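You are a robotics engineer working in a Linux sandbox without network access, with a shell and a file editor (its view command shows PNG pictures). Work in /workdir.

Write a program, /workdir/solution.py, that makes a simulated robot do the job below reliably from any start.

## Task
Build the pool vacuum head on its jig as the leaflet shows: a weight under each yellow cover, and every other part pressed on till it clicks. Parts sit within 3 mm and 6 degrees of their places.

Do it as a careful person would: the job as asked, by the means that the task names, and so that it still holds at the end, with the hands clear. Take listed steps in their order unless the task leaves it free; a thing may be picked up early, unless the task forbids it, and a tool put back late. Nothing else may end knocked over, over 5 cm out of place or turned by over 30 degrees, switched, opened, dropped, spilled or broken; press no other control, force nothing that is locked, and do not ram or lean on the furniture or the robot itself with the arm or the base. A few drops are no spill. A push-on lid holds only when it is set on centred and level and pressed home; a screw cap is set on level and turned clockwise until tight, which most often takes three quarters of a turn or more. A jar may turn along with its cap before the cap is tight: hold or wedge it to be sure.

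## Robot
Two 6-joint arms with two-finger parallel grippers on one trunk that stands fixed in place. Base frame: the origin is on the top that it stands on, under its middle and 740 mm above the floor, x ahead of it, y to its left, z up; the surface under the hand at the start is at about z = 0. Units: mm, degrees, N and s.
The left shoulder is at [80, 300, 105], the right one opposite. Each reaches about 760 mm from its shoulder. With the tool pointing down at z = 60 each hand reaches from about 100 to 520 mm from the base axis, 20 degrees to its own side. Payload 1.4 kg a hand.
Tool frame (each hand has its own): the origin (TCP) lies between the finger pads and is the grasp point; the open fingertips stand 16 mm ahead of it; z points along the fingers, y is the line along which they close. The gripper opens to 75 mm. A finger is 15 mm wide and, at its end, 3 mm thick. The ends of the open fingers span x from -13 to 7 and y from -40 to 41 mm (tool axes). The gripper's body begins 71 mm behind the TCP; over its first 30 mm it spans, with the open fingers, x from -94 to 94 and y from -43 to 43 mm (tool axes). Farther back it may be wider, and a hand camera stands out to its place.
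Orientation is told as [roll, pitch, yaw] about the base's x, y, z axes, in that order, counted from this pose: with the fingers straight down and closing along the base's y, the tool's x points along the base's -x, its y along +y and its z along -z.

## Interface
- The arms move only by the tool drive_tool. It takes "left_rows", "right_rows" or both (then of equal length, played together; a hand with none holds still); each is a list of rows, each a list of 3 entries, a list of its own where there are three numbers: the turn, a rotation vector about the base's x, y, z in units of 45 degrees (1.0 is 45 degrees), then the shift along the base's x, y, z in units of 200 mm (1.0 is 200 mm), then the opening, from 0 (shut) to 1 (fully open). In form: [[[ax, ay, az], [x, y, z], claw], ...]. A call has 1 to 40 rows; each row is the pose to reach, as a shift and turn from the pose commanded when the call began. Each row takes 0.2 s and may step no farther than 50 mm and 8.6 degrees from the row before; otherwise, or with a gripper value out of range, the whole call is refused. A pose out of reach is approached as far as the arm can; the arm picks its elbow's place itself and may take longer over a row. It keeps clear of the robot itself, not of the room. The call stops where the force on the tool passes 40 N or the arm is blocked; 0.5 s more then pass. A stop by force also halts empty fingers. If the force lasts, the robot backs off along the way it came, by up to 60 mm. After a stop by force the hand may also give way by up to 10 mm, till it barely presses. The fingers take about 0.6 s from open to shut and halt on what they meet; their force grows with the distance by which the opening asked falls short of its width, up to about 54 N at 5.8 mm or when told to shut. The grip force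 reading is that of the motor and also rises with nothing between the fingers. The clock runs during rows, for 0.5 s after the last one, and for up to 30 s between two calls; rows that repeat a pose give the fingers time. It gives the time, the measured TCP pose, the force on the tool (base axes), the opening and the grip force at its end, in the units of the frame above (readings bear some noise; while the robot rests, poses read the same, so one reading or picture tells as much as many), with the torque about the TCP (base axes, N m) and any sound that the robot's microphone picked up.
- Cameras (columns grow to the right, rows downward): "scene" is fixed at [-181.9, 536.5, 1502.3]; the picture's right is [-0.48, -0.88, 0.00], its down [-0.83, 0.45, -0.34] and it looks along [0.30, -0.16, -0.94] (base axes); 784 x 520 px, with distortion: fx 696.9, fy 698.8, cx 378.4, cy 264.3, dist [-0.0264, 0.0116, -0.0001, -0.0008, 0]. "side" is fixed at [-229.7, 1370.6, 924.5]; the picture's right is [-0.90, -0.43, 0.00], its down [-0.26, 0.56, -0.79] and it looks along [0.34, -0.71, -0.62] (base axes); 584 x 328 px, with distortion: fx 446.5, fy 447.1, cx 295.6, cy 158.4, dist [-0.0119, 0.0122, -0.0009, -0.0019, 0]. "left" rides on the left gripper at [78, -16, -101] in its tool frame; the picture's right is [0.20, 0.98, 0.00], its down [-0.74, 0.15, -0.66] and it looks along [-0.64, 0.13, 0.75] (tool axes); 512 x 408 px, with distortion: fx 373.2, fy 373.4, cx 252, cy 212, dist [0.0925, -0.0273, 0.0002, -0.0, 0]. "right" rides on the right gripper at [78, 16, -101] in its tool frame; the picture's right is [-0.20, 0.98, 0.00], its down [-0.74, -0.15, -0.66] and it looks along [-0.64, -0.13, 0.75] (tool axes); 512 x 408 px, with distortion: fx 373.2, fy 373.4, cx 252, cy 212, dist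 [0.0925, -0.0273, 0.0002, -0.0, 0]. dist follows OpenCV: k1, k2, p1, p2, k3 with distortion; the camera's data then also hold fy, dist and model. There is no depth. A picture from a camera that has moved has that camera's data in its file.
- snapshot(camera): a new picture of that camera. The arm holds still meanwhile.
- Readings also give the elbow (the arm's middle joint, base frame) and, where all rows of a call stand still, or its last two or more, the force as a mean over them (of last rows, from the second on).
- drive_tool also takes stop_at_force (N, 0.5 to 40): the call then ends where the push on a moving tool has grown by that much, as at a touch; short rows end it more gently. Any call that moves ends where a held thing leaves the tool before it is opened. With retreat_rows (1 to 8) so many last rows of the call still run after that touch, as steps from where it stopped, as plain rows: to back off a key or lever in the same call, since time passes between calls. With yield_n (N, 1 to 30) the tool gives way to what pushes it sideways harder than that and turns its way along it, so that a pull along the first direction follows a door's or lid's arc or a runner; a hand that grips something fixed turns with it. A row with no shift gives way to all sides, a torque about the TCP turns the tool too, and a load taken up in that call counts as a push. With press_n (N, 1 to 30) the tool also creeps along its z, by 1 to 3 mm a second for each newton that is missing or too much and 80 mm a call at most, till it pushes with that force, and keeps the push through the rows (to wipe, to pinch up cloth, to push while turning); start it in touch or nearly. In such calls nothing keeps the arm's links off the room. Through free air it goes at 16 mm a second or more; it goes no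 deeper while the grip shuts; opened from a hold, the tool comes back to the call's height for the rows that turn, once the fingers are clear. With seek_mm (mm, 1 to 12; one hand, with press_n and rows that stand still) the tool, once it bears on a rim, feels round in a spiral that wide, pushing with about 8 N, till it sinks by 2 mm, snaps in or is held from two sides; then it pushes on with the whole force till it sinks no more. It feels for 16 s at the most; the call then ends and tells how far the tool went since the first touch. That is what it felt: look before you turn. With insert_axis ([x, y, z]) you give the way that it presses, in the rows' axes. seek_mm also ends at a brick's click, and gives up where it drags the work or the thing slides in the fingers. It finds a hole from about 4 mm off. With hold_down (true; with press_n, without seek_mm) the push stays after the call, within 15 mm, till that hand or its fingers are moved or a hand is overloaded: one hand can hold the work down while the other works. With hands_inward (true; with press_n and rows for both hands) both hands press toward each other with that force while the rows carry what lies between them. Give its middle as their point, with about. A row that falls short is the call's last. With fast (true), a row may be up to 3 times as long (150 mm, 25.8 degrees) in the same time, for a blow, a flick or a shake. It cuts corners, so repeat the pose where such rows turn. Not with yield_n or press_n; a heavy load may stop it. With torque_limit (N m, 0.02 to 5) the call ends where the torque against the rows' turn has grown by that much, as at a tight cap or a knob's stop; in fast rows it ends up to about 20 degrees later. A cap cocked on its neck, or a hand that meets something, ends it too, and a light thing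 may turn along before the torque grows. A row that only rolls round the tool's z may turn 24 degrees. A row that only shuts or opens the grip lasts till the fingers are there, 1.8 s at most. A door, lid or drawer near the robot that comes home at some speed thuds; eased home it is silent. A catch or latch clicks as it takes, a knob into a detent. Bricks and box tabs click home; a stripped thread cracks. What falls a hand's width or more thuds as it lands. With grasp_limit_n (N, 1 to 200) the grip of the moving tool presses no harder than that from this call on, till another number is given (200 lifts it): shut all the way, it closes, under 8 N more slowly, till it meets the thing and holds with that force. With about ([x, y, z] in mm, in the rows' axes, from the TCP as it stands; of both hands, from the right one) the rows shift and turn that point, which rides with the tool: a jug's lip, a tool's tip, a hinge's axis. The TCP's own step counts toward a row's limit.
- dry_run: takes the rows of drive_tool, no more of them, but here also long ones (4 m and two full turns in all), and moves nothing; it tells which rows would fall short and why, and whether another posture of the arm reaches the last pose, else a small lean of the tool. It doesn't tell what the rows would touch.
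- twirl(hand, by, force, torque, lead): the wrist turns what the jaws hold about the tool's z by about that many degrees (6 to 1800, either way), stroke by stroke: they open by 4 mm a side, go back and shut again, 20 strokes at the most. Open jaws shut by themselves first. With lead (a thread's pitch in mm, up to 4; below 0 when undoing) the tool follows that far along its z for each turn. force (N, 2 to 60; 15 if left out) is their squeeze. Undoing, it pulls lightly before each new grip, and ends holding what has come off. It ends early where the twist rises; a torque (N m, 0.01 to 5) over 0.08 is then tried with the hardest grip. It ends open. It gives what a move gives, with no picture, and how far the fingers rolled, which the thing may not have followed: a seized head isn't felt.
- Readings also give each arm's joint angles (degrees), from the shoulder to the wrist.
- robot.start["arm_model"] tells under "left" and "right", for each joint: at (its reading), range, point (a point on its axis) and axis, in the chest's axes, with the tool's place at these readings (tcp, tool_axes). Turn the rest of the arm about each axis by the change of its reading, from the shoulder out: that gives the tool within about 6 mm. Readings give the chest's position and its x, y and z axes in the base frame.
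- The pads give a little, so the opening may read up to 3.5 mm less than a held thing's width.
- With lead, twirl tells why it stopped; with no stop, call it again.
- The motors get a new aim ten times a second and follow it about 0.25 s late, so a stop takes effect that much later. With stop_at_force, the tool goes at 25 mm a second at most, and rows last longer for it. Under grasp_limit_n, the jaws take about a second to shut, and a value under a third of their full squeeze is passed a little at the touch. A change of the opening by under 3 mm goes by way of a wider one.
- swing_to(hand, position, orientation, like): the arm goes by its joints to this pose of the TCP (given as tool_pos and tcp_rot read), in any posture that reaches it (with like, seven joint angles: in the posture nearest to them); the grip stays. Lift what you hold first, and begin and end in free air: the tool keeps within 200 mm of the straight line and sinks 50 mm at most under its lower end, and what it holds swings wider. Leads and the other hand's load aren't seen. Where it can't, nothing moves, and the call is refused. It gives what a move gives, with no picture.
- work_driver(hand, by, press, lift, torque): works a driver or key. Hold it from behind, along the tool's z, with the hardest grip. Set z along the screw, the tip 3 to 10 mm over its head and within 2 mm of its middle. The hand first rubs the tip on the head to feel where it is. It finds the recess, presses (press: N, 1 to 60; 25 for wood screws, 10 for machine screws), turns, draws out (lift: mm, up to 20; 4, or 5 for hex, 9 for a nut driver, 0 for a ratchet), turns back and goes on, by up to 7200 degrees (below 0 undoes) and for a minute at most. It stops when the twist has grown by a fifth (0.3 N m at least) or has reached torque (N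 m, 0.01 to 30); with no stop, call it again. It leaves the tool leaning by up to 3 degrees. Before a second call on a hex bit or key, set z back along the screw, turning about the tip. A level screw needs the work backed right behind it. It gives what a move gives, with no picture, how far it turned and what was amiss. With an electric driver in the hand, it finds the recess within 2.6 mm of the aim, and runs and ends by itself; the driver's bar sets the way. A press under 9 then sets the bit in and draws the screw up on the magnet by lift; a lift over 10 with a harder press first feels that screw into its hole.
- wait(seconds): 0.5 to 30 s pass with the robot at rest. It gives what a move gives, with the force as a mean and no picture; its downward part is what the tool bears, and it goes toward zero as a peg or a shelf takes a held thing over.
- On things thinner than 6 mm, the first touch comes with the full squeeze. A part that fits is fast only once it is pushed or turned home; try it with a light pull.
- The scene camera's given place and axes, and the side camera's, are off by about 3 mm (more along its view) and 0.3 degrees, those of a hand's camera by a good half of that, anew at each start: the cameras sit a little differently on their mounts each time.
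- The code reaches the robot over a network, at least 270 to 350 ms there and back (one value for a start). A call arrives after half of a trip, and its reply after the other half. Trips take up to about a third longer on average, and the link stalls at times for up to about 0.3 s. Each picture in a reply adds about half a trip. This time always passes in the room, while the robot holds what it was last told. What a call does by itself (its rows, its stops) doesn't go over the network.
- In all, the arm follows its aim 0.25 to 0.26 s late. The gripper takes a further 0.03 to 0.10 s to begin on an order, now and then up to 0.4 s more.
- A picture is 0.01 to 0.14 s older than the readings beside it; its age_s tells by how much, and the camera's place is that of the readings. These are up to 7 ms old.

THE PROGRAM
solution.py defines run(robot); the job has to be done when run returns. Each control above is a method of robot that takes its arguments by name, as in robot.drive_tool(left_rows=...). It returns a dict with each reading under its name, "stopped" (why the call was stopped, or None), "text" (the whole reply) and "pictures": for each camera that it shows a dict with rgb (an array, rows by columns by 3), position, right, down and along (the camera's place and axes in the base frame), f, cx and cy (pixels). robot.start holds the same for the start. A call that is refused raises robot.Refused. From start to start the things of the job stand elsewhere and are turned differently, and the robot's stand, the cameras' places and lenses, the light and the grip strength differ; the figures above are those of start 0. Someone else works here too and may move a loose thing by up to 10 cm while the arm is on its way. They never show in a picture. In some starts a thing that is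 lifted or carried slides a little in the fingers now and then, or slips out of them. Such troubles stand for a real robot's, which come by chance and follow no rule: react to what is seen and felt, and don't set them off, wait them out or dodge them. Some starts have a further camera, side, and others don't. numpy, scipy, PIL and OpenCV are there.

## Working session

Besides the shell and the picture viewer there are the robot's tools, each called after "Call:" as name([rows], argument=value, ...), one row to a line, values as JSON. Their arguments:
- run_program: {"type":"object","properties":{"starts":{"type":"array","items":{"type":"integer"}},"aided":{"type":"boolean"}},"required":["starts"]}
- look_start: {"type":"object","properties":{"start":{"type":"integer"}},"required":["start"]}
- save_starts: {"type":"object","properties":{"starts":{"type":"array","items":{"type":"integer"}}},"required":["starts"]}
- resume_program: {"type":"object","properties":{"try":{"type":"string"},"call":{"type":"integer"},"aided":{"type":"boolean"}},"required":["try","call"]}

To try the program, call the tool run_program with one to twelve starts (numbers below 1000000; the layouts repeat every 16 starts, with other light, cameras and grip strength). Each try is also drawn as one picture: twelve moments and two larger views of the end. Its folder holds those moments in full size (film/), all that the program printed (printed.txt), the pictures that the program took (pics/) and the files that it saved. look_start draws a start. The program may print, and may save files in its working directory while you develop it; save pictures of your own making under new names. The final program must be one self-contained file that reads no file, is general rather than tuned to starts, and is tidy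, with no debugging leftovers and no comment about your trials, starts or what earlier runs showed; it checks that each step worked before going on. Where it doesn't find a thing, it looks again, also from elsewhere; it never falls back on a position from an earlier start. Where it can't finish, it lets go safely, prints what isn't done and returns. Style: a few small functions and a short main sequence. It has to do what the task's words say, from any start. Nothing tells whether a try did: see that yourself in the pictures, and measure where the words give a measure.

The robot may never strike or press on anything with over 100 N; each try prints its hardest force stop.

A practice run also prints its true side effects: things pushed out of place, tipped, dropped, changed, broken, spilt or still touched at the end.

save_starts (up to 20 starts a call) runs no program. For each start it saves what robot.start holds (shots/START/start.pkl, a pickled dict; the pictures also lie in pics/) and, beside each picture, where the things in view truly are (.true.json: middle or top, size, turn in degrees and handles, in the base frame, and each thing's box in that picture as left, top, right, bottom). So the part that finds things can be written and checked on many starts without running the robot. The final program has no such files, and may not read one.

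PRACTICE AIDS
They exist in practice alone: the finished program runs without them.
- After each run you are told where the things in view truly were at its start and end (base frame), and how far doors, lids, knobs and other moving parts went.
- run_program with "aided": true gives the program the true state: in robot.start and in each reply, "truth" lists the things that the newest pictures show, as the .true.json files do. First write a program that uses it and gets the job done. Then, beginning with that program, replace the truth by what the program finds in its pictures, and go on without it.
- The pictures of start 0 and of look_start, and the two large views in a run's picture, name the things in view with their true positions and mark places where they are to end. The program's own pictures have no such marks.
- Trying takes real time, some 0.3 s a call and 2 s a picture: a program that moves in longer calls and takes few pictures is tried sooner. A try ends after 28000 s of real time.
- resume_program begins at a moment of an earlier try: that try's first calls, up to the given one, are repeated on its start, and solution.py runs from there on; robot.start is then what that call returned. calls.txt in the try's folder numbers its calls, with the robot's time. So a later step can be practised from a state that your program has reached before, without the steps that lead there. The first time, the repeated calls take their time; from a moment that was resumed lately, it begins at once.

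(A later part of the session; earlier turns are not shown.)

```bash
cd /workdir; cat src/p5.py src/p6.py
```

```text
# ---------------------------------------------------------------- the arm

BASE = shift(60, 300, 105)
LIMITS = np.array([[-148, -88, 27, -88, 2, -118], [173, 118, 175, 88, 178, 118]])
FLANGE = shift(-44, 0, -166.3) @ DOWN
MOUNT = nudge([77.7, -16.2, -100.8, -34.3, -27.97, 74.69])
MASSES = (1.47, [0, 0, 132]), (.98, [125, 0, 51]), (.47, [5, 0, -44]), (.4, [5, 0, -5]), (.7, [-7, 0, -75])
GIVE = .05, .06, .6, .6  # degrees that joints two to five bend under 1 N m


class Setback(Exception):
    """A step that did not work, and may be tried again."""


def links(q):
    """Frames of the upper arm, forearm, wrist, knuckle, hand and tool at these joint angles."""
    q = np.moveaxis(q, -1, 0)
    upper = BASE @ turn(z=-q[0]) @ shift(x=20) @ turn(y=q[1])
    fore = upper @ shift(z=264) @ turn(y=q[2] - 90)
    wrist = fore @ shift(245, 0, 60) @ turn(y=q[3] - 90)
    knuckle = wrist @ shift(z=-74) @ turn(x=q[4] - 90)
    hand = knuckle @ turn(z=q[5])
    return upper, fore, wrist, knuckle, hand, hand @ FLANGE


def forward(q):
    return links(q)[-1]


def inverse(T):
    """Joint angles for a tool pose. Out of reach, the arm comes out stretched toward it."""
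    hand = inv(BASE) @ T @ inv(FLANGE)
    x, y, z = np.moveaxis(hand[..., :3, 3], -1, 0)
    azimuth = np.arctan2(y, x)
    R = turn(z=-np.degrees(azimuth)) @ hand
    pitch = np.arctan2(R[..., 0, 2], R[..., 2, 2])
    out, up = np.hypot(x, y) - 20 + 74 * np.sin(pitch), z + 74 * np.cos(pitch)
    upper, fore = 264, np.hypot(245, 60)
    bend = np.arccos(np.clip((out ** 2 + up ** 2 - upper ** 2 - fore ** 2) / (2 * upper * fore), -1, .9984))
    shoulder = np.arctan2(out, up) - np.arctan2(fore * np.sin(bend), upper + fore * np.cos(bend))
    elbow = bend + np.arctan2(60, 245)
    return np.degrees(np.stack([-azimuth, shoulder, elbow, pitch - shoulder - elbow + np.pi,
                                np.arccos(np.clip(R[..., 1, 2], -1, 1)), np.arctan2(R[..., 1, 0], R[..., 1, 1])], -1))


def camera_room(frames):
    """How much nearer to the upper arm the drive would let the hand camera come."""
    camera = (inv(frames[0]) @ frames[-1] @ [90, -16, -112, 1])[..., :3]
    camera[..., 2] -= np.clip(camera[..., 2], -60, 264)
    return norm((camera - [0, 10, 0]) * [1, .8, 1], axis=-1) - 58


def leeway(q):
    """How many degrees a posture is from what the arm cannot do."""
    return np.minimum(np.minimum(q - LIMITS[0], LIMITS[1] - q).min(-1), camera_room(links(q)) / 1.5)


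def within_limits(q, elbow=LIMITS[0, 2] + 2):
    """The nearest posture that is allowed. The elbow stays bent: a straight arm sways and misreads forces."""
    q = q + np.multiply.outer(np.maximum(elbow - q[..., 2], 0), [0, -.49, 1, -.51, 0, 0])
    return np.clip(q, LIMITS[0] + 2, LIMITS[1] - 2)


def sag(q):
    """How far the joints bend under the arm's weight, unseen by the motors."""
    frames, bends = links(q), np.zeros(q.shape)
    for joint, give in enumerate(GIVE):
        frame = frames[joint]
        moment = sum(mass * ((link @ [*at, 1])[..., :3] - frame[..., :3, 3]) for link, (mass, at) in zip(frames[joint:], MASSES[joint:]))
        bends[..., joint + 1] = give * 9.81e-3 * np.cross(moment, frame[..., :3, 0 if joint == 3 else 1])[..., 2]
    return bends


def between(postures, step):
    """Postures along straight joint moves, no more than a step apart."""
    return np.concatenate([np.linspace(a, b, int(abs(b - a).max() / step) + 2)[1:] for a, b in zip(postures, postures[1:])])


class Calibration:
    """Errors of the arm's stand (6), of its joints (5) and of the hand camera's mount (6)."""
    USUAL = np.array([0, 0, 0, 0, .7, 0, 0, 0, -2.4, 0, 0, 0, 0, 0, 0, 0, 0])
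    SPREAD = np.array([10, 10, 2, .5, .5, 2, .5, .5, 1.5, 2, 2, 1.3, 1.3, 1.3, .15, .15, .15])

    def __init__(self, errors=USUAL):
        self.stand = BASE @ nudge(errors[:6]) @ inv(BASE)
        self.offsets = np.r_[0, errors[6:11]]
        self.mount = nudge(errors[11:]) @ MOUNT

    def tool(self, q):
        return self.stand @ forward(q + self.offsets + sag(q))

    def joints(self, T):
        q = inverse(inv(self.stand) @ T)
        return q - self.offsets - sag(q)

    @classmethod
    def solve(cls, sights):
        """From pairs of joint readings and the camera's true pose."""
        joints, cameras = map(np.array, zip(*sights))

        def misfit(errors):
            trial = cls(errors)
            misses = twist(inv(trial.tool(joints)) @ cameras @ inv(trial.mount)) / [.5, .5, .5, .18, .18, .18]
            return np.r_[misses.ravel(), (errors - cls.USUAL) / cls.SPREAD]
        return cls(least_squares(misfit, cls.USUAL, loss='soft_l1').x)


FINGER = np.array([box(x, y, (z,)) for x, y, z in (((-1.8, 5.5), (0, 3.3), 16), ((-16.7, 7.2), (0, 4.2), 0),
                                                  ((-37.8, 8.1), (1.3, 10.4), -24), ((-62.7, 6.5), (3, 23.3), -50))])
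FINGER_DOTS = np.concatenate([np.linspace(a, b, 3, endpoint=False) for a, b in zip(FINGER, FINGER[1:])])
FINGER_DOTS = np.concatenate([FINGER_DOTS, (FINGER_DOTS[:, :2] + FINGER_DOTS[:, 2:]) / 2], 1).reshape(-1, 3)
HAND_DOTS = np.r_[list(product(range(-95, 1, 19), range(-45, 46, 18), (-58, -100))),
                  lathe((30, -130), (30, -165), (30, -195), facets=8) - [44, 0, 0],
                  apply(MOUNT, box(26, 26, (-25, 1))), [[20, -8, -90], [40, -12, -90]]]
LINK_DOTS = np.linspace([0, 0, 140], [0, 0, 264], 3), np.linspace([40, 0, 60], [245, 0, 60], 5), np.array([[0, 0, -40], [0, 0, -74]])
ROBOT = Shape((BLACK, lathe((60, 0), (60, 60), (40, 150))), (BLACK, lathe((35, 0), (35, 700))), (BLACK, box((-20, 480), (-400, -245), (0, 450))),
              (BLACK, box(78, 202, (0, 8)) + [60, -300, 0]), (BLACK, box(78, 202, (0, 8)) + [60, 300, 0]),
              (BLACK, lathe((48, 0), (52, 140)) + [60, 300, 0]))


@lru_cache(maxsize=None)
def fingers(gap):
    return Shape(*[(BLACK, (np.r_[a, b] + [0, gap / 2, 0]) * [1, side, 1]) for side in (1, -1) for a, b in zip(FINGER, FINGER[1:])])


class Arm:
    """The left arm. Its reading and command are poses as the motors know them; tool is the true pose."""

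    def __init__(self, robot):
        self.robot, self.calibration = robot, Calibration()
        self.note(robot.start)
        self.command, self.lead, self.purpose = self.reading, np.zeros(3), []
        self.opening, self.held, self.held_width = 75, None, 0
        self.clicked, self.catches = False, 0

    def note(self, reply):
        roll, pitch, yaw = reply['left_tcp_rot']
        self.reading = shift(*reply['left_tool_pos']) @ turn(z=yaw) @ turn(y=pitch) @ turn(x=roll) @ DOWN
        self.gap = reply['left_finger_gap']

    @property
    def joints(self):
        return inverse(self.reading)

    @property
    def tool(self):
        return self.calibration.tool(self.joints)

    def steps_to(self, poses):
        return np.c_[twist(poses @ inv(self.command))[:, 3:], (poses - self.command)[:, :3, 3]]

    def play(self, poses, openings=None):
        """One call of the drive. A stop, a row that falls short or a lost part is a setback."""
        rows = [[(step[:3] / 45).tolist(), (step[3:] / 200).tolist(), float(np.clip(opening / 75, 0, 1))]
                for step, opening in zip(self.steps_to(np.array(poses)), openings or repeat(self.opening))]
        try:
            reply = self.robot.drive_tool(left_rows=rows)
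        except self.robot.Refused as why:
            raise Setback(why) from why
        self.note(reply)
        for sound in re.findall('snap|pop', str(reply.get('heard'))):
            self.clicked = sound == 'snap'
            self.catches += 1 if self.clicked else -1
        short = any('out of reach' in key for key in reply)
        self.command = self.reading if reply['stopped'] or short else poses[-1]
        trouble = reply['stopped'] or (short and apart(self.reading, poses[-1]) > 20 and 'the arm falls short')
        if self.held and self.gap < self.held_width - 6:
            self.held, trouble = None, f'the {self.held.kind.name} slipped out'
        if trouble:
            raise Setback(trouble)

    def follow(self, postures):
        """Joint moves from posture to posture."""
        self.lead = np.zeros(3)
        path = forward(between([inverse(self.command), *postures], .25))
        while len(path):
            steps = self.steps_to(path)
            moves = np.diff(steps, axis=0, prepend=0)
            rows = np.cumsum(np.maximum(norm(moves[:, :3], axis=1) / 7.5, norm(moves[:, 3:], axis=1) / 42).clip(.025))
            count = np.argmax(np.r_[(rows > 38) | (norm(steps[:, :3], axis=1) > 160), True])
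            marks = rows[count - 1] - np.r_[np.linspace(rows[count - 1], 0, int(rows[count - 1]) + 2)[1:-1], .2].clip(0, rows[count - 1])
            self.play(path[[*np.searchsorted(rows, marks), count - 1]])
            path = path[count:]

    def move(self, T, stride=12):
        """Straight to a true pose; gives what the readings show to be missing."""
        aim = forward(within_limits(self.calibration.joints(T)))
        step = self.steps_to(forward(within_limits(inverse(shift(*self.lead) @ aim[None]))))[0]
        count = int(max(norm(step[:3]) / 5, norm(step[3:]) / stride)) + 1
        self.play([shift(*step[3:] * k / count) @ self.command @ turn(*self.command[:3, :3].T @ step[:3] * k / count)
                   for k in range(1, count + 1)])
        return (aim - self.reading)[:3, 3]

    def settle(self, T, tolerance=.7):
        """Moves to a pose, and lets the command lead by as much as the soft joints trail, unless the hand is blocked."""
        miss = np.full(3, np.inf)
        for _ in range(5):
            before, miss = miss, self.move(T)
            if norm(miss * [1, 1, .6]) < tolerance or norm(miss) > max(4, .8 * norm(before)):
                break
            self.lead = np.clip(self.lead + .7 * miss, -5, 5)
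        return miss

    def set_jaws(self, *openings):
        self.opening = min(openings[-1], 75)
        self.play([self.command] * len(openings), openings)

    def look(self):
        """The hand camera's picture, once the hand has come to rest."""
        for _ in range(3):
            camera = Camera(self.robot.snapshot(camera='left')['pictures']['left'])
            before, self.reading = self.reading, camera.pose @ inv(MOUNT)
            if apart(before, self.reading) < 1.5 and angle(before, self.reading) < .5:
                break
        camera.pose = self.tool @ self.calibration.mount
        camera.screens = [(fingers(round(self.gap)), self.tool)]
        camera.blind[360:] = 1
        return camera

    def look_from(self, name):
        """A fixed camera's picture, blind to the robot."""
        camera = Camera(self.robot.snapshot(camera=name)['pictures'][name])
        for _, body, _ in ROBOT.solids:
            camera.blind_to(np.concatenate(body.points + box(8, 8, (0,))[:, None]))
        frames = links(self.joints)
        for frame, dots in zip(frames, (np.r_[LINK_DOTS[0], [[0, 0, 0]]], *LINK_DOTS[1:])):
            camera.blind_to(apply(frame, np.concatenate(dots + box(84, 84, 84)[:, None])))
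        camera.blind_to(apply(frames[-1], np.r_[HAND_DOTS, fingers(75).points]))
        return camera

    def clearance(self, q, opening, relief, margin):
        """How far the arm and its load pass over a relief that is widened by a margin."""
        frames, tool = links(q), self.calibration.tool(q)
        finger = FINGER_DOTS + np.multiply.outer(opening, [[0, .5, 0]])
        groups = [(apply(tool, np.concatenate([finger, finger * [1, -1, 1]], -2)), 2, .5), (apply(tool, HAND_DOTS), 12, 3),
                  *[(apply(frame, dots), 40, 38) for frame, dots in zip(frames, LINK_DOTS)]]
        if self.held and margin > 0:
            groups.append((apply(tool @ self.held.pose, self.held.kind.shape.points), 2, 0))
        heights = [(dots[..., 2] - relief.at(dots, radius + margin)).min(-1) - below for dots, radius, below in groups]
        return np.min([*heights, camera_room(frames) + margin], 0)


# ---------------------------------------------------------------- what is known of the bench

class Bench:
    """The plate and the parts; also where a part was looked for in vain, and tool poses that failed."""

    def __init__(self, camera, plate):
        self.plate = plate
        *boards, self.leaflet = [(shape, find_flat(camera, shape, plate @ shift(*usual, -PLATE_TOP))) for shape, usual in BESIDE_JIG]
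        self.fixtures = [(PLATE, plate), (JIG, plate), *boards]
        self.ground = Relief(self.fixtures)
        self.room = Relief([self.leaflet, (WALL, plate), (ROBOT, ORIGIN)], self.ground)
        self.loose, self.seated, self.ghosts, self.shunned, self.first_picture = [], [], [], [], camera

    def things(self, without=None):
        return [(part.kind.shape, part.pose) for part in self.loose + self.seated if part is not without]

    def relief(self, without=None):
        return Relief(self.things(without), self.room)

    def around(self, X, without=None):
        """The plate, first, and whatever else may show beside something at X."""
        return self.fixtures + [(shape, Y) for shape, Y in self.things(without) if apart(X, Y) < 220]

    def parts(self, kind):
        return [part for part in self.loose if part.kind is kind]

    def vacant(self):
        """(kind, seat on the plate) of what is still to be fitted, in the leaflet's order."""
        return [(kind, shift(*seat)) for kind in KINDS for seat in kind.seats
                if not any(part.kind is kind and apart(part.pose, self.plate @ shift(*seat)) < 1 for part in self.seated)]

    def missing(self, kind):
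        return len(kind.seats) - sum(part.kind is kind for part in self.loose + self.seated)

    def on_plate(self, part):
        return (abs(apply(inv(self.plate) @ part.pose, part.kind.shape.points)[:, :2]) < [88, 178]).all(1).any()

    def astray(self, part):
        """Whether a part cannot stay where it is: on the plate, or a wheel on its side, which may roll away."""
        return self.on_plate(part) or (part.kind is WHEEL and abs(part.pose[2, 1]) > .5)

    def forget_moved(self, camera):
        """Drops the loose parts at whose place the scene camera's picture differs from its last one,
        and the weights in whose pocket it shows the blue plate."""
        for part in self.loose[:]:
            moved = changed(part.picture or camera, camera, part)
            if moved:
                self.loose.remove(part)
            elif moved is not None:
                part.picture = camera
        for part in self.seated[:]:
            top = apply(part.pose, box(30, 10, (7,)))
            if part.kind is WEIGHT and (tints(camera.colours(camera.project(top[None])))[1] < -.5)[0, camera.shows(top)].sum() > 2:
                self.seated.remove(part)

    def take_stock(self, camera, before=None):
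        """Adds the likeliest finds in a picture for the parts that are missing. Each vain look tells against a find."""
        camera.blind_to(apply(self.leaflet[1], np.r_[LEAFLET.points, box((0, 180), 424, (0,))]))
        camera.blind_to(box((-300, -55), (-300, 1000), (0,)))
        finds = list(detect(camera, self.plate, self.ground, list(filter(self.missing, KINDS)), before))
        for part, ghost in product(finds, self.ghosts):
            part.likeness -= .13 * (ghost.kind is part.kind and apart(ghost.found, part.pose) < 15)
        for part in sorted(finds, key=lambda part: -part.likeness):
            if (part.likeness > part.kind.least and self.missing(part.kind)
                    and not any(overlap(camera, part, other) for other in self.loose + self.seated)):
                self.loose.append(part)

    def free_spots(self, kind, without=None, count=3):
        """Bare places on the table that have room for a part, within easy reach and well apart."""
        places = (BASE @ turn(z=np.arange(-55, 95, 3))[:, None] @ shift(np.arange(230, 440, 15), 0, -BASE[2, 3])).reshape(-1, 4, 4)
        relief, spots = self.relief(without), []
        room = sum(relief.at(places[:, :3, 3], int(kind.shape.radius) + extra) < 1 for extra in (8, 24, 44))
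        merit = room - abs(apart(places, BASE) - 370) / 400 - np.exp(-places[:, 0, 3] / 80)
        for index in np.argsort(-merit):
            if room[index] and all(apart(places[index], spot) > 70 for spot in spots):
                spots.append(shift(*places[index, :3, 3]))
        return spots[:count]

    def resting_poses(self, kind, without=None):
        """Poses in which a part could be put down on the table."""
        poses = [spot @ shift(z=kind.height(rest)) @ turn(z=yaw) @ rest for spot in self.free_spots(kind, without)
                 for rest, yaws in kind.rests[:kind.steady] for yaw in yaws]
        return np.reshape(poses, (-1, 4, 4))


# ---------------------------------------------------------------- planning

HOVER = 45     # the hand comes straight down from this height to wherever it takes or leaves a part
REGRASP = 14   # what it costs to put a part down and take it anew
CRAMPED = 60   # and to work where the hand may brush against something
TUCKED = inverse(shift(360, 300, 220) @ turn(y=-35) @ DOWN)[1:]
LOOKOUTS = np.r_[-140, inverse(shift(460, 300, 220) @ turn(y=-35) @ DOWN)[1:]], np.r_[45, TUCKED]


def tightness(arm, relief, q, widths, tolerance):
    """What it costs that there is little room around the hand in these postures."""
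    costs, tight = np.zeros(len(q)), np.arange(len(q))
    for slack, margin, cost in (20, 8, 1.5), (14, 2, 6.5), (8, 0, CRAMPED), (3, -2, np.inf):
        if len(tight):
            tight = tight[arm.clearance(q[tight], np.minimum(widths[tight] + slack, 75), relief, margin) < min(margin, 0) - tolerance]
            costs[tight] = cost
    return costs


def effort(arm, bench, relief, tools, widths, tolerance=0):
    """What it costs to come down to each tool pose with a part of that width; infinite where that cannot be."""
    costs, widths = np.full(tools.shape[:-2], np.inf), np.broadcast_to(widths, tools.shape[:-2])
    able = (tools[..., 2, 2] < -.4) & (abs(tools[..., 2, 1]) < .45) & (widths < 72)
    if able.any():
        q = arm.calibration.joints(tools[able])
        fine = (leeway(q) > 3) & (apart(forward(raised(q, HOVER)), shift(z=HOVER) @ forward(q)) < 16)
        able[able.copy()], q = fine, q[fine]
    if able.any():
        T = tools[able]
        costs[able] = (tightness(arm, relief, q, widths[able], tolerance) + abs(q[:, 5]) / 100 + np.exp((46 - q[:, 2]) / 7)
                       + 6 * np.exp(-leeway(q) / 10) + 4 * np.exp(-leeway(raised(q, HOVER)) / 4)
                       + 4 * np.arccos(-T[:, 2, 2].clip(-1, 1)) + 10 * abs(T[:, 2, 1])
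                       + sum(12 * np.exp(-(norm((T - bad)[:, :2, 3], axis=1) / 20) ** 2 - (angle(T, bad) / 15) ** 2) for bad in bench.shunned))
    return costs


def skewed(X, skew, tool):
    """X, turned by a rotation vector about the point that a tool pinches."""
    pivot = shift(*np.moveaxis(tool @ [0, 0, 11, 1], -1, 0)[:3])
    return pivot @ turn(*skew) @ inv(pivot) @ X


def grip_costs(arm, bench, relief, kind, X, skew=(0, 0, 0), coarse=False):
    """The cost and the tool's pose of each grip on a part at X."""
    twins = kind.twins[::3 if coarse and len(kind.twins) > 4 else 1]
    tools = X @ twins[:, None] @ np.array([grip.pose for grip in kind.grips])
    tools = skewed(tools, skew, tools)
    costs = effort(arm, bench, relief, tools, [grip.width + norm(skew) / 2 for grip in kind.grips])
    costs[(tools @ [0, 0, 16, 1])[..., 2] + HOVER - 10 < apply(X, kind.shape.points)[:, 2].max()] = np.inf
    best = costs.argmin(0), np.arange(len(kind.grips))
    return costs[best] + [grip.cost / 2 for grip in kind.grips], tools[best]


@dataclass
class Move:
    cost: float
    part: Part
    grip: Grip
    tool: np.ndarray
    skew: np.ndarray  # rotation vector by which the closing jaws turn the part
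    onward: np.ndarray
    stops: np.ndarray

    @property
    def stop(self):
        """Where the part is put down on the way, or None."""
        return None if self.stops is None else self.stops[self.part.kind.grips.index(self.grip)]

    @property
    def width(self):
        return self.grip.width + norm(self.skew) / 2


def best_pick(arm, bench, part, onward, stops=None):
    """The best way to take a part, given for each grip what it costs from there on and where it stops.
    On its way to the table a part may be taken askew, and a wheel also leaning."""
    moves, relief, rolling = [], bench.relief(part), unit(np.cross([0, 0, 1], part.pose[:3, 1]))[:2]
    rolling *= np.sign(rolling @ (part.pose - BASE)[:2, 3])
    skews = product((0, -10, -19, -27), (0, -8, 8, -16, 16)) if part.kind is WHEEL else product([0], (0, -13, 13, -26, 26))
    for lean, yaw in [(0, 0)] if stops is None else skews:
        skew, extra = np.r_[lean * rolling, yaw], abs(yaw) / 2 + abs(lean) / 2
        if all(move.cost > onward.min() + extra for move in moves) or not moves:
            costs, tools = grip_costs(arm, bench, relief, part.kind, part.pose, skew)
            g = (costs + onward).argmin()
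            moves.append(Move(costs[g] + onward[g] + extra, part, part.kind.grips[g], tools[g], skew, onward, stops))
    return min(moves, key=lambda move: move.cost)


def plan(arm, bench, parts, seat, aside=False):
    """The best first move on the way of one of the parts to a seat; aside, it is one to the table."""
    kind, only = parts[0].kind, parts[0] if len(parts) == 1 else None
    relief = bench.relief(only)
    direct = grip_costs(arm, bench, bench.room if aside else relief, kind, seat)[0]
    direct[[not grip.suits_seat for grip in kind.grips]] = np.inf
    moves = [best_pick(arm, bench, part, direct + (np.inf if aside else 0)) for part in parts]
    if min(move.cost for move in moves) > REGRASP + 4 and len(poses := bench.resting_poses(kind, None if aside else only)):
        resting, onward = np.array([grip_costs(arm, bench, relief, kind, X, coarse=True)[0] for X in poses]), direct
        for _ in range(3):
            via = resting + REGRASP + (resting + onward).min(1, keepdims=True)
            onward = np.minimum(direct, via.min(0))
        moves += [best_pick(arm, bench, part, via.min(0), poses[via.argmin(0)]) for part in parts]
    return min(moves, key=lambda move: move.cost)


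def next_move(arm, bench, kind, seat):
    """Takes stray parts first, and clears away what keeps the hand from the parts or from their seat."""
    def aside(part):
        return plan(arm, bench, [part], bench.plate @ shift(*part.kind.seats[-1]), aside=True)

    def distance(other):
        return min(apart(other.pose, X) for X in (seat, *[part.pose for part in parts]))

    def cost_without(other):
        bench.loose.remove(other)
        cost = plan(arm, bench, parts, seat).cost
        bench.loose.append(other)
        return cost

    parts = bench.parts(kind)
    for part in filter(bench.astray, bench.loose):
        move = plan(arm, bench, [part], seat) if part.kind is kind else aside(part)
        if move.cost < (np.inf if bench.on_plate(part) else CRAMPED):
            return move
    best = plan(arm, bench, parts, seat)
    if best.cost > CRAMPED:
        eased = {other: cost_without(other) for other in sorted(bench.loose, key=distance) if other not in parts and distance(other) < 220}
        for other in sorted(eased, key=eased.get):
            if eased[other] <= best.cost - 25 and (move := aside(other)).cost < best.cost:
                return move
    return best


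def raised(q, height):
    """The posture with the hand that much higher, as nearly as the joints allow."""
    return within_limits(inverse(shift(z=height) @ forward(q)), np.minimum(q[..., 2], 42)) if height else q


def travel(arm, bench, goal):
    """Goes to a posture by the shortest way that passes well clear of everything."""
    start, relief, best = arm.joints, bench.relief(), (np.inf, None, None)
    opening = arm.gap if arm.held else arm.opening
    ends = [[raised(q, height) for height in (0, 45, 100, 170)] for q in (start, goal)]
    ways = [[start, a, b, goal] for a, b in product(*ends)]
    ways += [[start, a, np.r_[a[0], bent], np.r_[b[0], bent], b, goal] for a, b in product(*ends) for bent in (a[1:], b[1:], TUCKED)]
    for way in sorted(ways, key=lambda way: len(between(way, 1.5))):
        q = between(way, 1.5)
        if len(q) > best[0]:
            break
        near, wide = (arm.clearance(q, opening, relief, margin) for margin in (.5, 22))
        cost = len(q) + 15 * np.clip(1 - wide / 22, 0, 1).sum() + 300 * (near < 0).sum()
        if cost < best[0]:
            best = cost, way, near
    _, way, near = best
    if near.min() < min(-3, near[0] - 3):
        raise Setback('no free way')
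    arm.follow(way[1:])


def viewpoint(arm, bench, target, distance):
    """A posture from which the hand camera looks down steeply on a point, from about this distance; or None."""
    azimuth = np.degrees(np.arctan2(*(target - BASE[:3, 3])[1::-1]))
    pitch, roll, spin, farther = np.array(list(product(range(-60, 31, 10), range(-40, 41, 10), range(-110, 111, 20), (1, 1.2, 1.5, 1.9)))).T
    turns = turn(z=azimuth) @ turn(y=pitch) @ turn(x=roll) @ turn(z=spin) @ DOWN
    cameras = turns @ MOUNT
    lines = cameras[:, :3, :3] @ unit(np.array([0, -.2, 1]))
    q = arm.calibration.joints(shift(*(target - distance * farther[:, None] * lines - cameras[:, :3, 3]).T) @ turns)
    costs = abs(lines[:, 2] + .87) + farther / 4 + np.exp((28 - q[:, 2]) / 10) + abs(roll) / 400 + abs(spin) / 2000
    able, relief = np.flatnonzero(leeway(q) > 5), bench.relief()
    able = able[arm.clearance(q[able], 75, relief, 14) > 15]
    if not len(able):
        return None
    costs[able] += .3 * (arm.clearance(q[able], 75, relief, 50) < 0)
    return q[able[costs[able].argmin()]]
```

```bash
cd /workdir; cat src/p7.py
```

```text
# ---------------------------------------------------------------- looking

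# x, y, z from the plate's middle, yaw, pitch, roll
PLATE_VIEWS = ((0, -20, 110, 0, 3, 0), (-20, 100, 100, 75, 10, 0), (0, -60, 90, 60, 10, -5), (20, -60, 120, -10, -12, 10),
               (5, -110, 100, -70, 20, 5), (-10, 20, 100, -75, 22, -4), (0, 130, 100, -50, 15, 0), (10, 60, 80, 20, 10, -12))


def belief_along(frame, X, *spreads):
    """A belief about X whose spreads are given along the axes of another frame."""
    axes = np.kron(np.eye(2), frame[:3, :3].T @ X[:3, :3])
    return axes.T @ belief(*spreads) @ axes


def find_bench(arm):
    """Lifts the arm out of the scene camera's way, and finds the plate and what lies around it."""
    arm.follow([np.r_[arm.joints[0], TUCKED]])
    for lookout in LOOKOUTS * 2:
        arm.follow([lookout])
        camera = arm.look_from('scene')
        plate = find_plate(camera, shift(300, 350, PLATE_TOP), 210)
        plate, score = fit(camera, PLATE, plate, belief(10, 10, .1, .1, .1, 3), [(JIG, plate)], (5, 3, 2))
        if score > .3:
            bench = Bench(camera, plate)
            bench.take_stock(camera, bench.first_picture)
            return bench
    raise Setback('the base plate was not found')


def calibrate(arm, bench):
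    """Learns from views of the plate where the hand truly is."""
    sights = []
    for x, y, z, yaw, pitch, roll in PLATE_VIEWS:
        q = arm.calibration.joints(shift(*bench.plate[:3, 3] + [x, y, z]) @ turn(z=yaw) @ turn(y=pitch) @ turn(x=roll) @ DOWN)
        if leeway(q) < 2 or arm.clearance(q, 75, bench.relief(), 22) < 15:
            continue
        travel(arm, bench, q)
        camera = arm.look()
        for _, finger, _ in fingers(75).solids:
            camera.blind_to(apply(arm.tool, finger.points))
        seen = find_plate(camera, bench.plate, 45)
        seen, score = fit(camera, PLATE, seen, belief(20, 20, 8, 3, 3, 5), [(JIG, seen), *bench.things()], (20, 12, 8, 5, 3, 2))
        if score > .45:
            sights.append((arm.joints, bench.plate @ inv(seen) @ camera.pose))
            arm.calibration = Calibration.solve(sights)
    if len(sights) < 3:
        raise Setback('too few clear views of the plate')


def measure(arm, bench, part):
    """Corrects a loose part's pose by the hand camera: finely if that has seen it there, else by a search."""
    camera, kind = arm.look(), part.kind

    def best_fit(guesses, *spreads):
        fits = [fit(camera, kind.shape, X, belief_along(ORIGIN, X, *spreads), bench.around(X, part), (12, 8, 5, 3, 2)) for X in guesses]
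        return max(fits, key=lambda found: found[1] - apart(found[0], part.pose) / 200)

    X, score = part.pose, 0
    if part.measured:
        across = (0, 0), (-4, 0), (4, 0), (0, -4), (0, 4)
        X, score = best_fit([shift(*camera.pose[:3, :2] @ step) @ part.pose for step in across], 1.2, 1.2, 1.2, 1.5, 1.5, 2)
    if score < .55:
        guesses = [part.pose] + [Y for _, Y in search(camera, kind, part.pose[:3, 3], 18 + kind.shape.radius / 2, bench.ground)[:3]]
        found = best_fit([Y @ turn(z=roll) for Y in guesses for roll in ((0, -35, 35) if kind is HANDLE else (0,))], 10, 10, 3, 4, 4, 10)
        if found[1] > score + .1:
            X, score = found
    if score < min(kind.least, .33 if part.measured else .43):
        bench.loose.remove(part)
        bench.ghosts += [part] * (part.found is not None)
        raise Setback(f'the {kind.name} is not where it was seen')
    part.pose, part.measured = kind.twin(X, part.pose), True


def face(arm, bench, target, distance):
    """Points the hand camera at a place, if it can."""
    q = viewpoint(arm, bench, target, distance)
    if q is not None:
        arm.opening = 75
        travel(arm, bench, q)
    return q is not None


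def inspect(arm, bench, part):
    """Has a close look at a part, unless it had one; tells whether it did."""
    if not part.measured and face(arm, bench, part.pose[:3, 3], 150 + 1.7 * part.kind.shape.radius):
        measure(arm, bench, part)
        return True
    return False


def sweep(arm, bench, kind):
    """Goes over the bench with the hand camera till it finds a part of this kind."""
    for azimuth, radius in product((60, 35, 10, -15, -40, -65, 85), (260, 400, 560)):
        with suppress(Setback):
            if face(arm, bench, apply(BASE @ turn(z=azimuth), [radius, 0, -90]), 320):
                bench.take_stock(arm.look())
        if bench.parts(kind):
            return


def survey(arm, bench):
    """Brings the bench up to date, looking from elsewhere as long as parts are missing."""
    travel(arm, bench, LOOKOUTS[0])
    camera = arm.look_from('scene')
    bench.forget_moved(camera)
    bench.take_stock(camera, bench.first_picture)
    if any(map(bench.missing, KINDS)):
        travel(arm, bench, LOOKOUTS[1])
        bench.take_stock(arm.look_from('scene'))
    kind, _ = bench.vacant()[0]
    if not bench.parts(kind):
        bench.ghosts.clear()
        sweep(arm, bench, kind)
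    for part in bench.loose:
        if part.kind is HANDLE or bench.on_plate(part):
            inspect(arm, bench, part)


def choose(arm, bench, kind, seat):
    """The next move. Before it takes a roundabout way or gives up, it has a close look at the parts in question."""
    while bench.parts(kind):
        move = next_move(arm, bench, kind, seat)
        hindered = move.cost > CRAMPED or not (move.part.kind is kind or bench.astray(move.part))
        doubtful = [move.part, *bench.parts(kind)] if hindered else [] if move.stop is None else [move.part]
        if not any(inspect(arm, bench, part) for part in doubtful):
            if move.cost == np.inf:
                raise Setback(f'no way to take a {kind.name} to its seat')
            return move
    raise Setback(f'no {kind.name} found')


def sight_held(arm, bench, camera):
    """Corrects the held part's pose, as it may have slid in the fingers; tells whether it is seen well."""
    held, tool = arm.held, arm.tool
    shape, scenery = held.kind.shape, bench.around(tool)

    def fit_slid(x, z, swing):
        X = tool @ shift(x, 0, z + 11) @ turn(y=swing) @ shift(z=-11) @ held.pose
        return fit(camera, shape, X, belief_along(tool, X, 5, 1.2, 5, 2.5, 8, 2.5), scenery, (12, 8, 5, 3, 2))

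    X = tool @ held.pose
    X, score = fit(camera, shape, X, belief_along(tool, X, .7, .7, .5, .7, .5, .7), scenery, (5, 3, 2))
    slides = product((0, -9, 9), (0, -7, 7), (0, -16, 16)) if score < .5 else [(0, 0, 0)]
    slid = max((fit_slid(*slide) for slide in slides), key=lambda found: found[1])
    if slid[1] > score + .08:
        X, score = slid
    if score > .3:
        held.pose = inv(tool) @ X
    return score > .3


def sight_plate(bench, camera, kind, X):
    """The plate's pose in a picture that also shows a part at X, and how well it fits."""
    return fit(camera, PLATE, bench.plate, belief(4, 4, 3, 1, 1, 1.5), [(kind.shape, X), *bench.around(X)[1:]], (12, 8, 5, 3, 2))


def seen_seated(arm, bench, part, seat):
    """Whether the hand camera shows a part in its seat."""
    camera = arm.look()
    X, score = fit(camera, part.kind.shape, part.pose, belief(4, 4, 3, 4, 4, 4), bench.around(part.pose, part))
    seat = sight_plate(bench, camera, part.kind, X)[0] @ seat
    return score > .3 and apart(X, seat) < 2.6 and angle(part.kind.twin(X, seat), seat) < (6 if part.kind.clicks else 3.5)


def review(arm, bench):
    """If fewer catches were heard to take than parts are fitted, those that two looks show out of their seats count as loose."""
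    fitted = [part for part in bench.seated if part.kind.clicks]
    for part in fitted if arm.catches < len(fitted) else []:
        if all(face(arm, bench, part.pose[:3, 3], distance) and not seen_seated(arm, bench, part, inv(bench.plate) @ part.pose)
               for distance in (170, 220)):
            bench.seated.remove(part)
            bench.loose.append(part)
    arm.catches = sum(part.kind.clicks for part in bench.seated)


def sight_seat(arm, bench):
    """Finds the held part and the plate in one picture; corrects the one's pose and gives the other's."""
    camera = arm.look()
    seen = sight_held(arm, bench, camera)
    plate, score = sight_plate(bench, camera, arm.held.kind, arm.tool @ arm.held.pose)
    if not seen or score < .3:
        raise Setback(f'the {arm.held.kind.name} or its seat is not seen well')
    return plate


# ---------------------------------------------------------------- handling

def hover(arm, bench, tool):
    arm.purpose = [tool]
    travel(arm, bench, raised(arm.calibration.joints(tool), HOVER))


def widest_opening(arm, relief, tool, width):
    q, openings = arm.calibration.joints(tool), np.minimum(width + np.array([24, 16, 8, 5]), 75)
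    return next((opening for margin in (2, 0) for opening in openings[:3] if arm.clearance(q, opening, relief, margin) > 0), openings[3])


def pick(arm, bench, move):
    """Takes a part after two looks at it, and gives the move as it turned out."""
    part, name = move.part, move.part.kind.name
    arm.opening = widest_opening(arm, bench.relief(part), move.tool, move.width)
    if (move.tool @ MOUNT)[2, 2] < -.53:
        hover(arm, bench, move.tool)
        measure(arm, bench, part)
    else:
        inspect(arm, bench, part)
    move = best_pick(arm, bench, part, move.onward, move.stops)
    if move.cost == np.inf:
        raise Setback(f'the {name} lies otherwise than it seemed')
    arm.opening = widest_opening(arm, bench.relief(part), move.tool, move.width)
    hover(arm, bench, move.tool)
    grip = inv(part.pose) @ move.tool
    over = apply(part.pose, part.kind.shape.points)[:, 2].max() + 8 - apply(move.tool, [0, 0, 16])[2]
    for _ in range(2):
        arm.settle(shift(z=over) @ part.pose @ grip, 1)
        before = part.pose
        measure(arm, bench, part)
        if apart(before, part.pose) > 15 or angle(before, part.pose) > 20:
            raise Setback(f'the {name} lies otherwise than it seemed')
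        if apart(before, part.pose) < 4:
            break
    arm.settle(shift(z=over) @ part.pose @ grip, 1)
    if norm(arm.settle(part.pose @ grip)) > 4:
        raise Setback(f'the fingers do not get down beside the {name}')
    arm.set_jaws(*np.arange(arm.opening - 4, move.grip.width - 4, -4), 0)
    bench.loose.remove(part)
    if not move.grip.width - 5 < arm.gap < move.width + 4:
        raise Setback(f'the fingers missed the {name}')
    pose = inv(arm.tool) @ skewed(part.pose, move.skew, arm.tool)
    arm.held, arm.held_width = Part(part.kind, shift(y=-pose[1, 3]) @ pose), arm.gap
    arm.move(shift(z=HOVER) @ arm.tool)
    return move


def landing(arm, bench, poses, steadiness=0):
    """The best tool pose that brings the held part to one of these poses; steadiness favours the present turn."""
    twins = arm.held.kind.twins[::3 if len(poses) > 1 and len(arm.held.kind.twins) > 4 else 1]
    tools = (np.array(poses)[:, None] @ twins @ inv(arm.held.pose)).reshape(-1, 4, 4)
    costs = effort(arm, bench, bench.relief(), tools, min(arm.gap, 70), 3) + steadiness * angle(tools, arm.tool)
    if not np.isfinite(costs).any():
        raise Setback(f'the {arm.held.kind.name} cannot be placed as it is held')
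    return tools[costs.argmin()]


def lower(arm, goal, height, lag):
    """Goes down from a height over the goal till a click, or till the hand stays this far behind; gives the height aimed at."""
    while not arm.clicked and height > -12:
        height -= 1.5
        miss = arm.move(shift(z=height) @ goal)
        if -miss[2] > lag:
            break
        if height > arm.held.kind.entry:
            arm.lead += np.clip(.7 * miss, -1, 1) * [1, 1, .5]
    return height


def wiggle(arm):
    """Feels round in a small spiral, so that a part that bears on a rim slips in."""
    arm.play([shift(k / 9 * np.cos(k), k / 9 * np.sin(k)) @ arm.command for k in range(1, 23)] + [arm.command])


def let_go(arm, bench):
    """Opens gently and rises; gives the part that was left."""
    part, arm.held = Part(arm.held.kind, arm.tool @ arm.held.pose), None
    arm.set_jaws(arm.gap - 1, arm.gap + 3, widest_opening(arm, bench.relief(), arm.tool, arm.gap + 2))
    arm.move(shift(z=HOVER) @ arm.tool)
    return part


def put_down(arm, bench, poses):
    hover(arm, bench, landing(arm, bench, poses))
    sight_held(arm, bench, arm.look())
    goal = landing(arm, bench, poses, .1)
    if angle(goal, arm.tool) > 10 or apart(goal, arm.tool) > HOVER + 20:
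        hover(arm, bench, goal)
    arm.settle(shift(z=7) @ goal, 1)
    arm.clicked = False
    arm.move(shift(z=lower(arm, goal, 7, 1.8) + 1.5) @ goal)
    bench.loose.append(let_go(arm, bench))


def line_up(arm, bench, seat):
    """Brings the held part just over its seat till two looks agree; gives the tool pose that seats it."""
    plate = sight_seat(arm, bench)
    goal = plate @ inv(bench.plate) @ landing(arm, bench, [bench.plate @ seat], .1)
    if angle(goal, arm.tool) > 10:
        hover(arm, bench, goal)
    for _ in range(4):
        arm.settle(shift(z=arm.held.kind.entry + 7) @ goal, 1)
        goals = sight_seat(arm, bench) @ seat @ arm.held.kind.twins @ inv(arm.held.pose)
        before, goal = goal, goals[angle(goals, goal).argmin()]
        if norm((goal - before)[:2, 3]) < 1.5 and angle(goal, before) < 2.5:
            break
    return goal


def press_home(arm, goal):
    """Lowers the held part into its seat; tells whether it clicked or, if it has no catch, sank."""
    kind = arm.held.kind
    arm.clicked = False
    height = lower(arm, goal, kind.entry + 7, 2.8 if kind.clicks else 2)
    if not arm.clicked:
        wiggle(arm)
    *off, proud = (arm.tool - goal)[:3, 3]
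    if not kind.clicks:
        return proud < 2.6 and norm(off) < 3
    lower(arm, goal, height, 7 if proud < 9 else 4)
    return arm.clicked


def insert(arm, bench, seat):
    kind = arm.held.kind
    hover(arm, bench, landing(arm, bench, [bench.plate @ seat]))
    for _ in range(3):
        goal = line_up(arm, bench, seat)
        if press_home(arm, goal):
            arm.move(shift(z=-2 if kind.clicks else 0) @ arm.tool)
            part = let_go(arm, bench)
            if not (arm.clicked if kind.clicks else seen_seated(arm, bench, part, seat)):
                bench.loose.append(part)
                raise Setback(f'the {kind.name} does not sit in its seat')
            bench.seated.append(Part(kind, bench.plate @ seat))
            return
        arm.move(shift(z=kind.entry + 15) @ goal)
    raise Setback(f'the {kind.name} does not go home')


def recover(arm, bench):
    """Lifts the hand, and puts down what it holds: steadily if it can, else as it hangs."""
    bench.shunned += arm.purpose
    with suppress(Setback):
        if not arm.held and not arm.opening:
            arm.set_jaws(arm.gap + 10)
        arm.move(shift(z=HOVER) @ arm.tool)
    with suppress(Setback):
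        if arm.held:
            put_down(arm, bench, bench.resting_poses(arm.held.kind))
    with suppress(Setback):
        if arm.held:
            kind, hanging = arm.held.kind, DOWN @ shift(*-arm.held.pose[:3, 3]) @ arm.held.pose
            put_down(arm, bench, [spot @ shift(z=kind.height(hanging) + 8) @ hanging for spot in bench.free_spots(kind)])


# ---------------------------------------------------------------- the job

def advance(arm, bench):
    """One move: a part to the next seat, or to the table on its way there."""
    if arm.held:
        raise Setback(f'the {arm.held.kind.name} is still in the hand')
    arm.purpose = []
    survey(arm, bench)
    kind, seat = bench.vacant()[0]
    move = pick(arm, bench, choose(arm, bench, kind, bench.plate @ seat))
    if move.stop is None:
        insert(arm, bench, seat)
        review(arm, bench)
    else:
        put_down(arm, bench, [move.stop])


def assemble(arm, bench):
    """Goes on till all seats are filled, or twenty moves in a row have filled none."""
    best = idle = 0
    while bench.vacant() and idle < 20:
        try:
            advance(arm, bench)
        except Setback as why:
            print(f'Trying again: {why}.')
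            recover(arm, bench)
        best, idle = (len(bench.seated), 0) if len(bench.seated) > best else (best, idle + 1)


def run(robot):
    arm = Arm(robot)
    try:
        bench = find_bench(arm)
        calibrate(arm, bench)
    except Setback as why:
        print(f'Nothing is built: {why}.')
        return
    assemble(arm, bench)
    with suppress(Setback):
        travel(arm, bench, LOOKOUTS[0])
    left = Counter(kind.name for kind, _ in bench.vacant())
    print('Not fitted: ' + ', '.join(f'{count} x {name}' for name, count in left.items()) if left else 'The vacuum head is built.')
```

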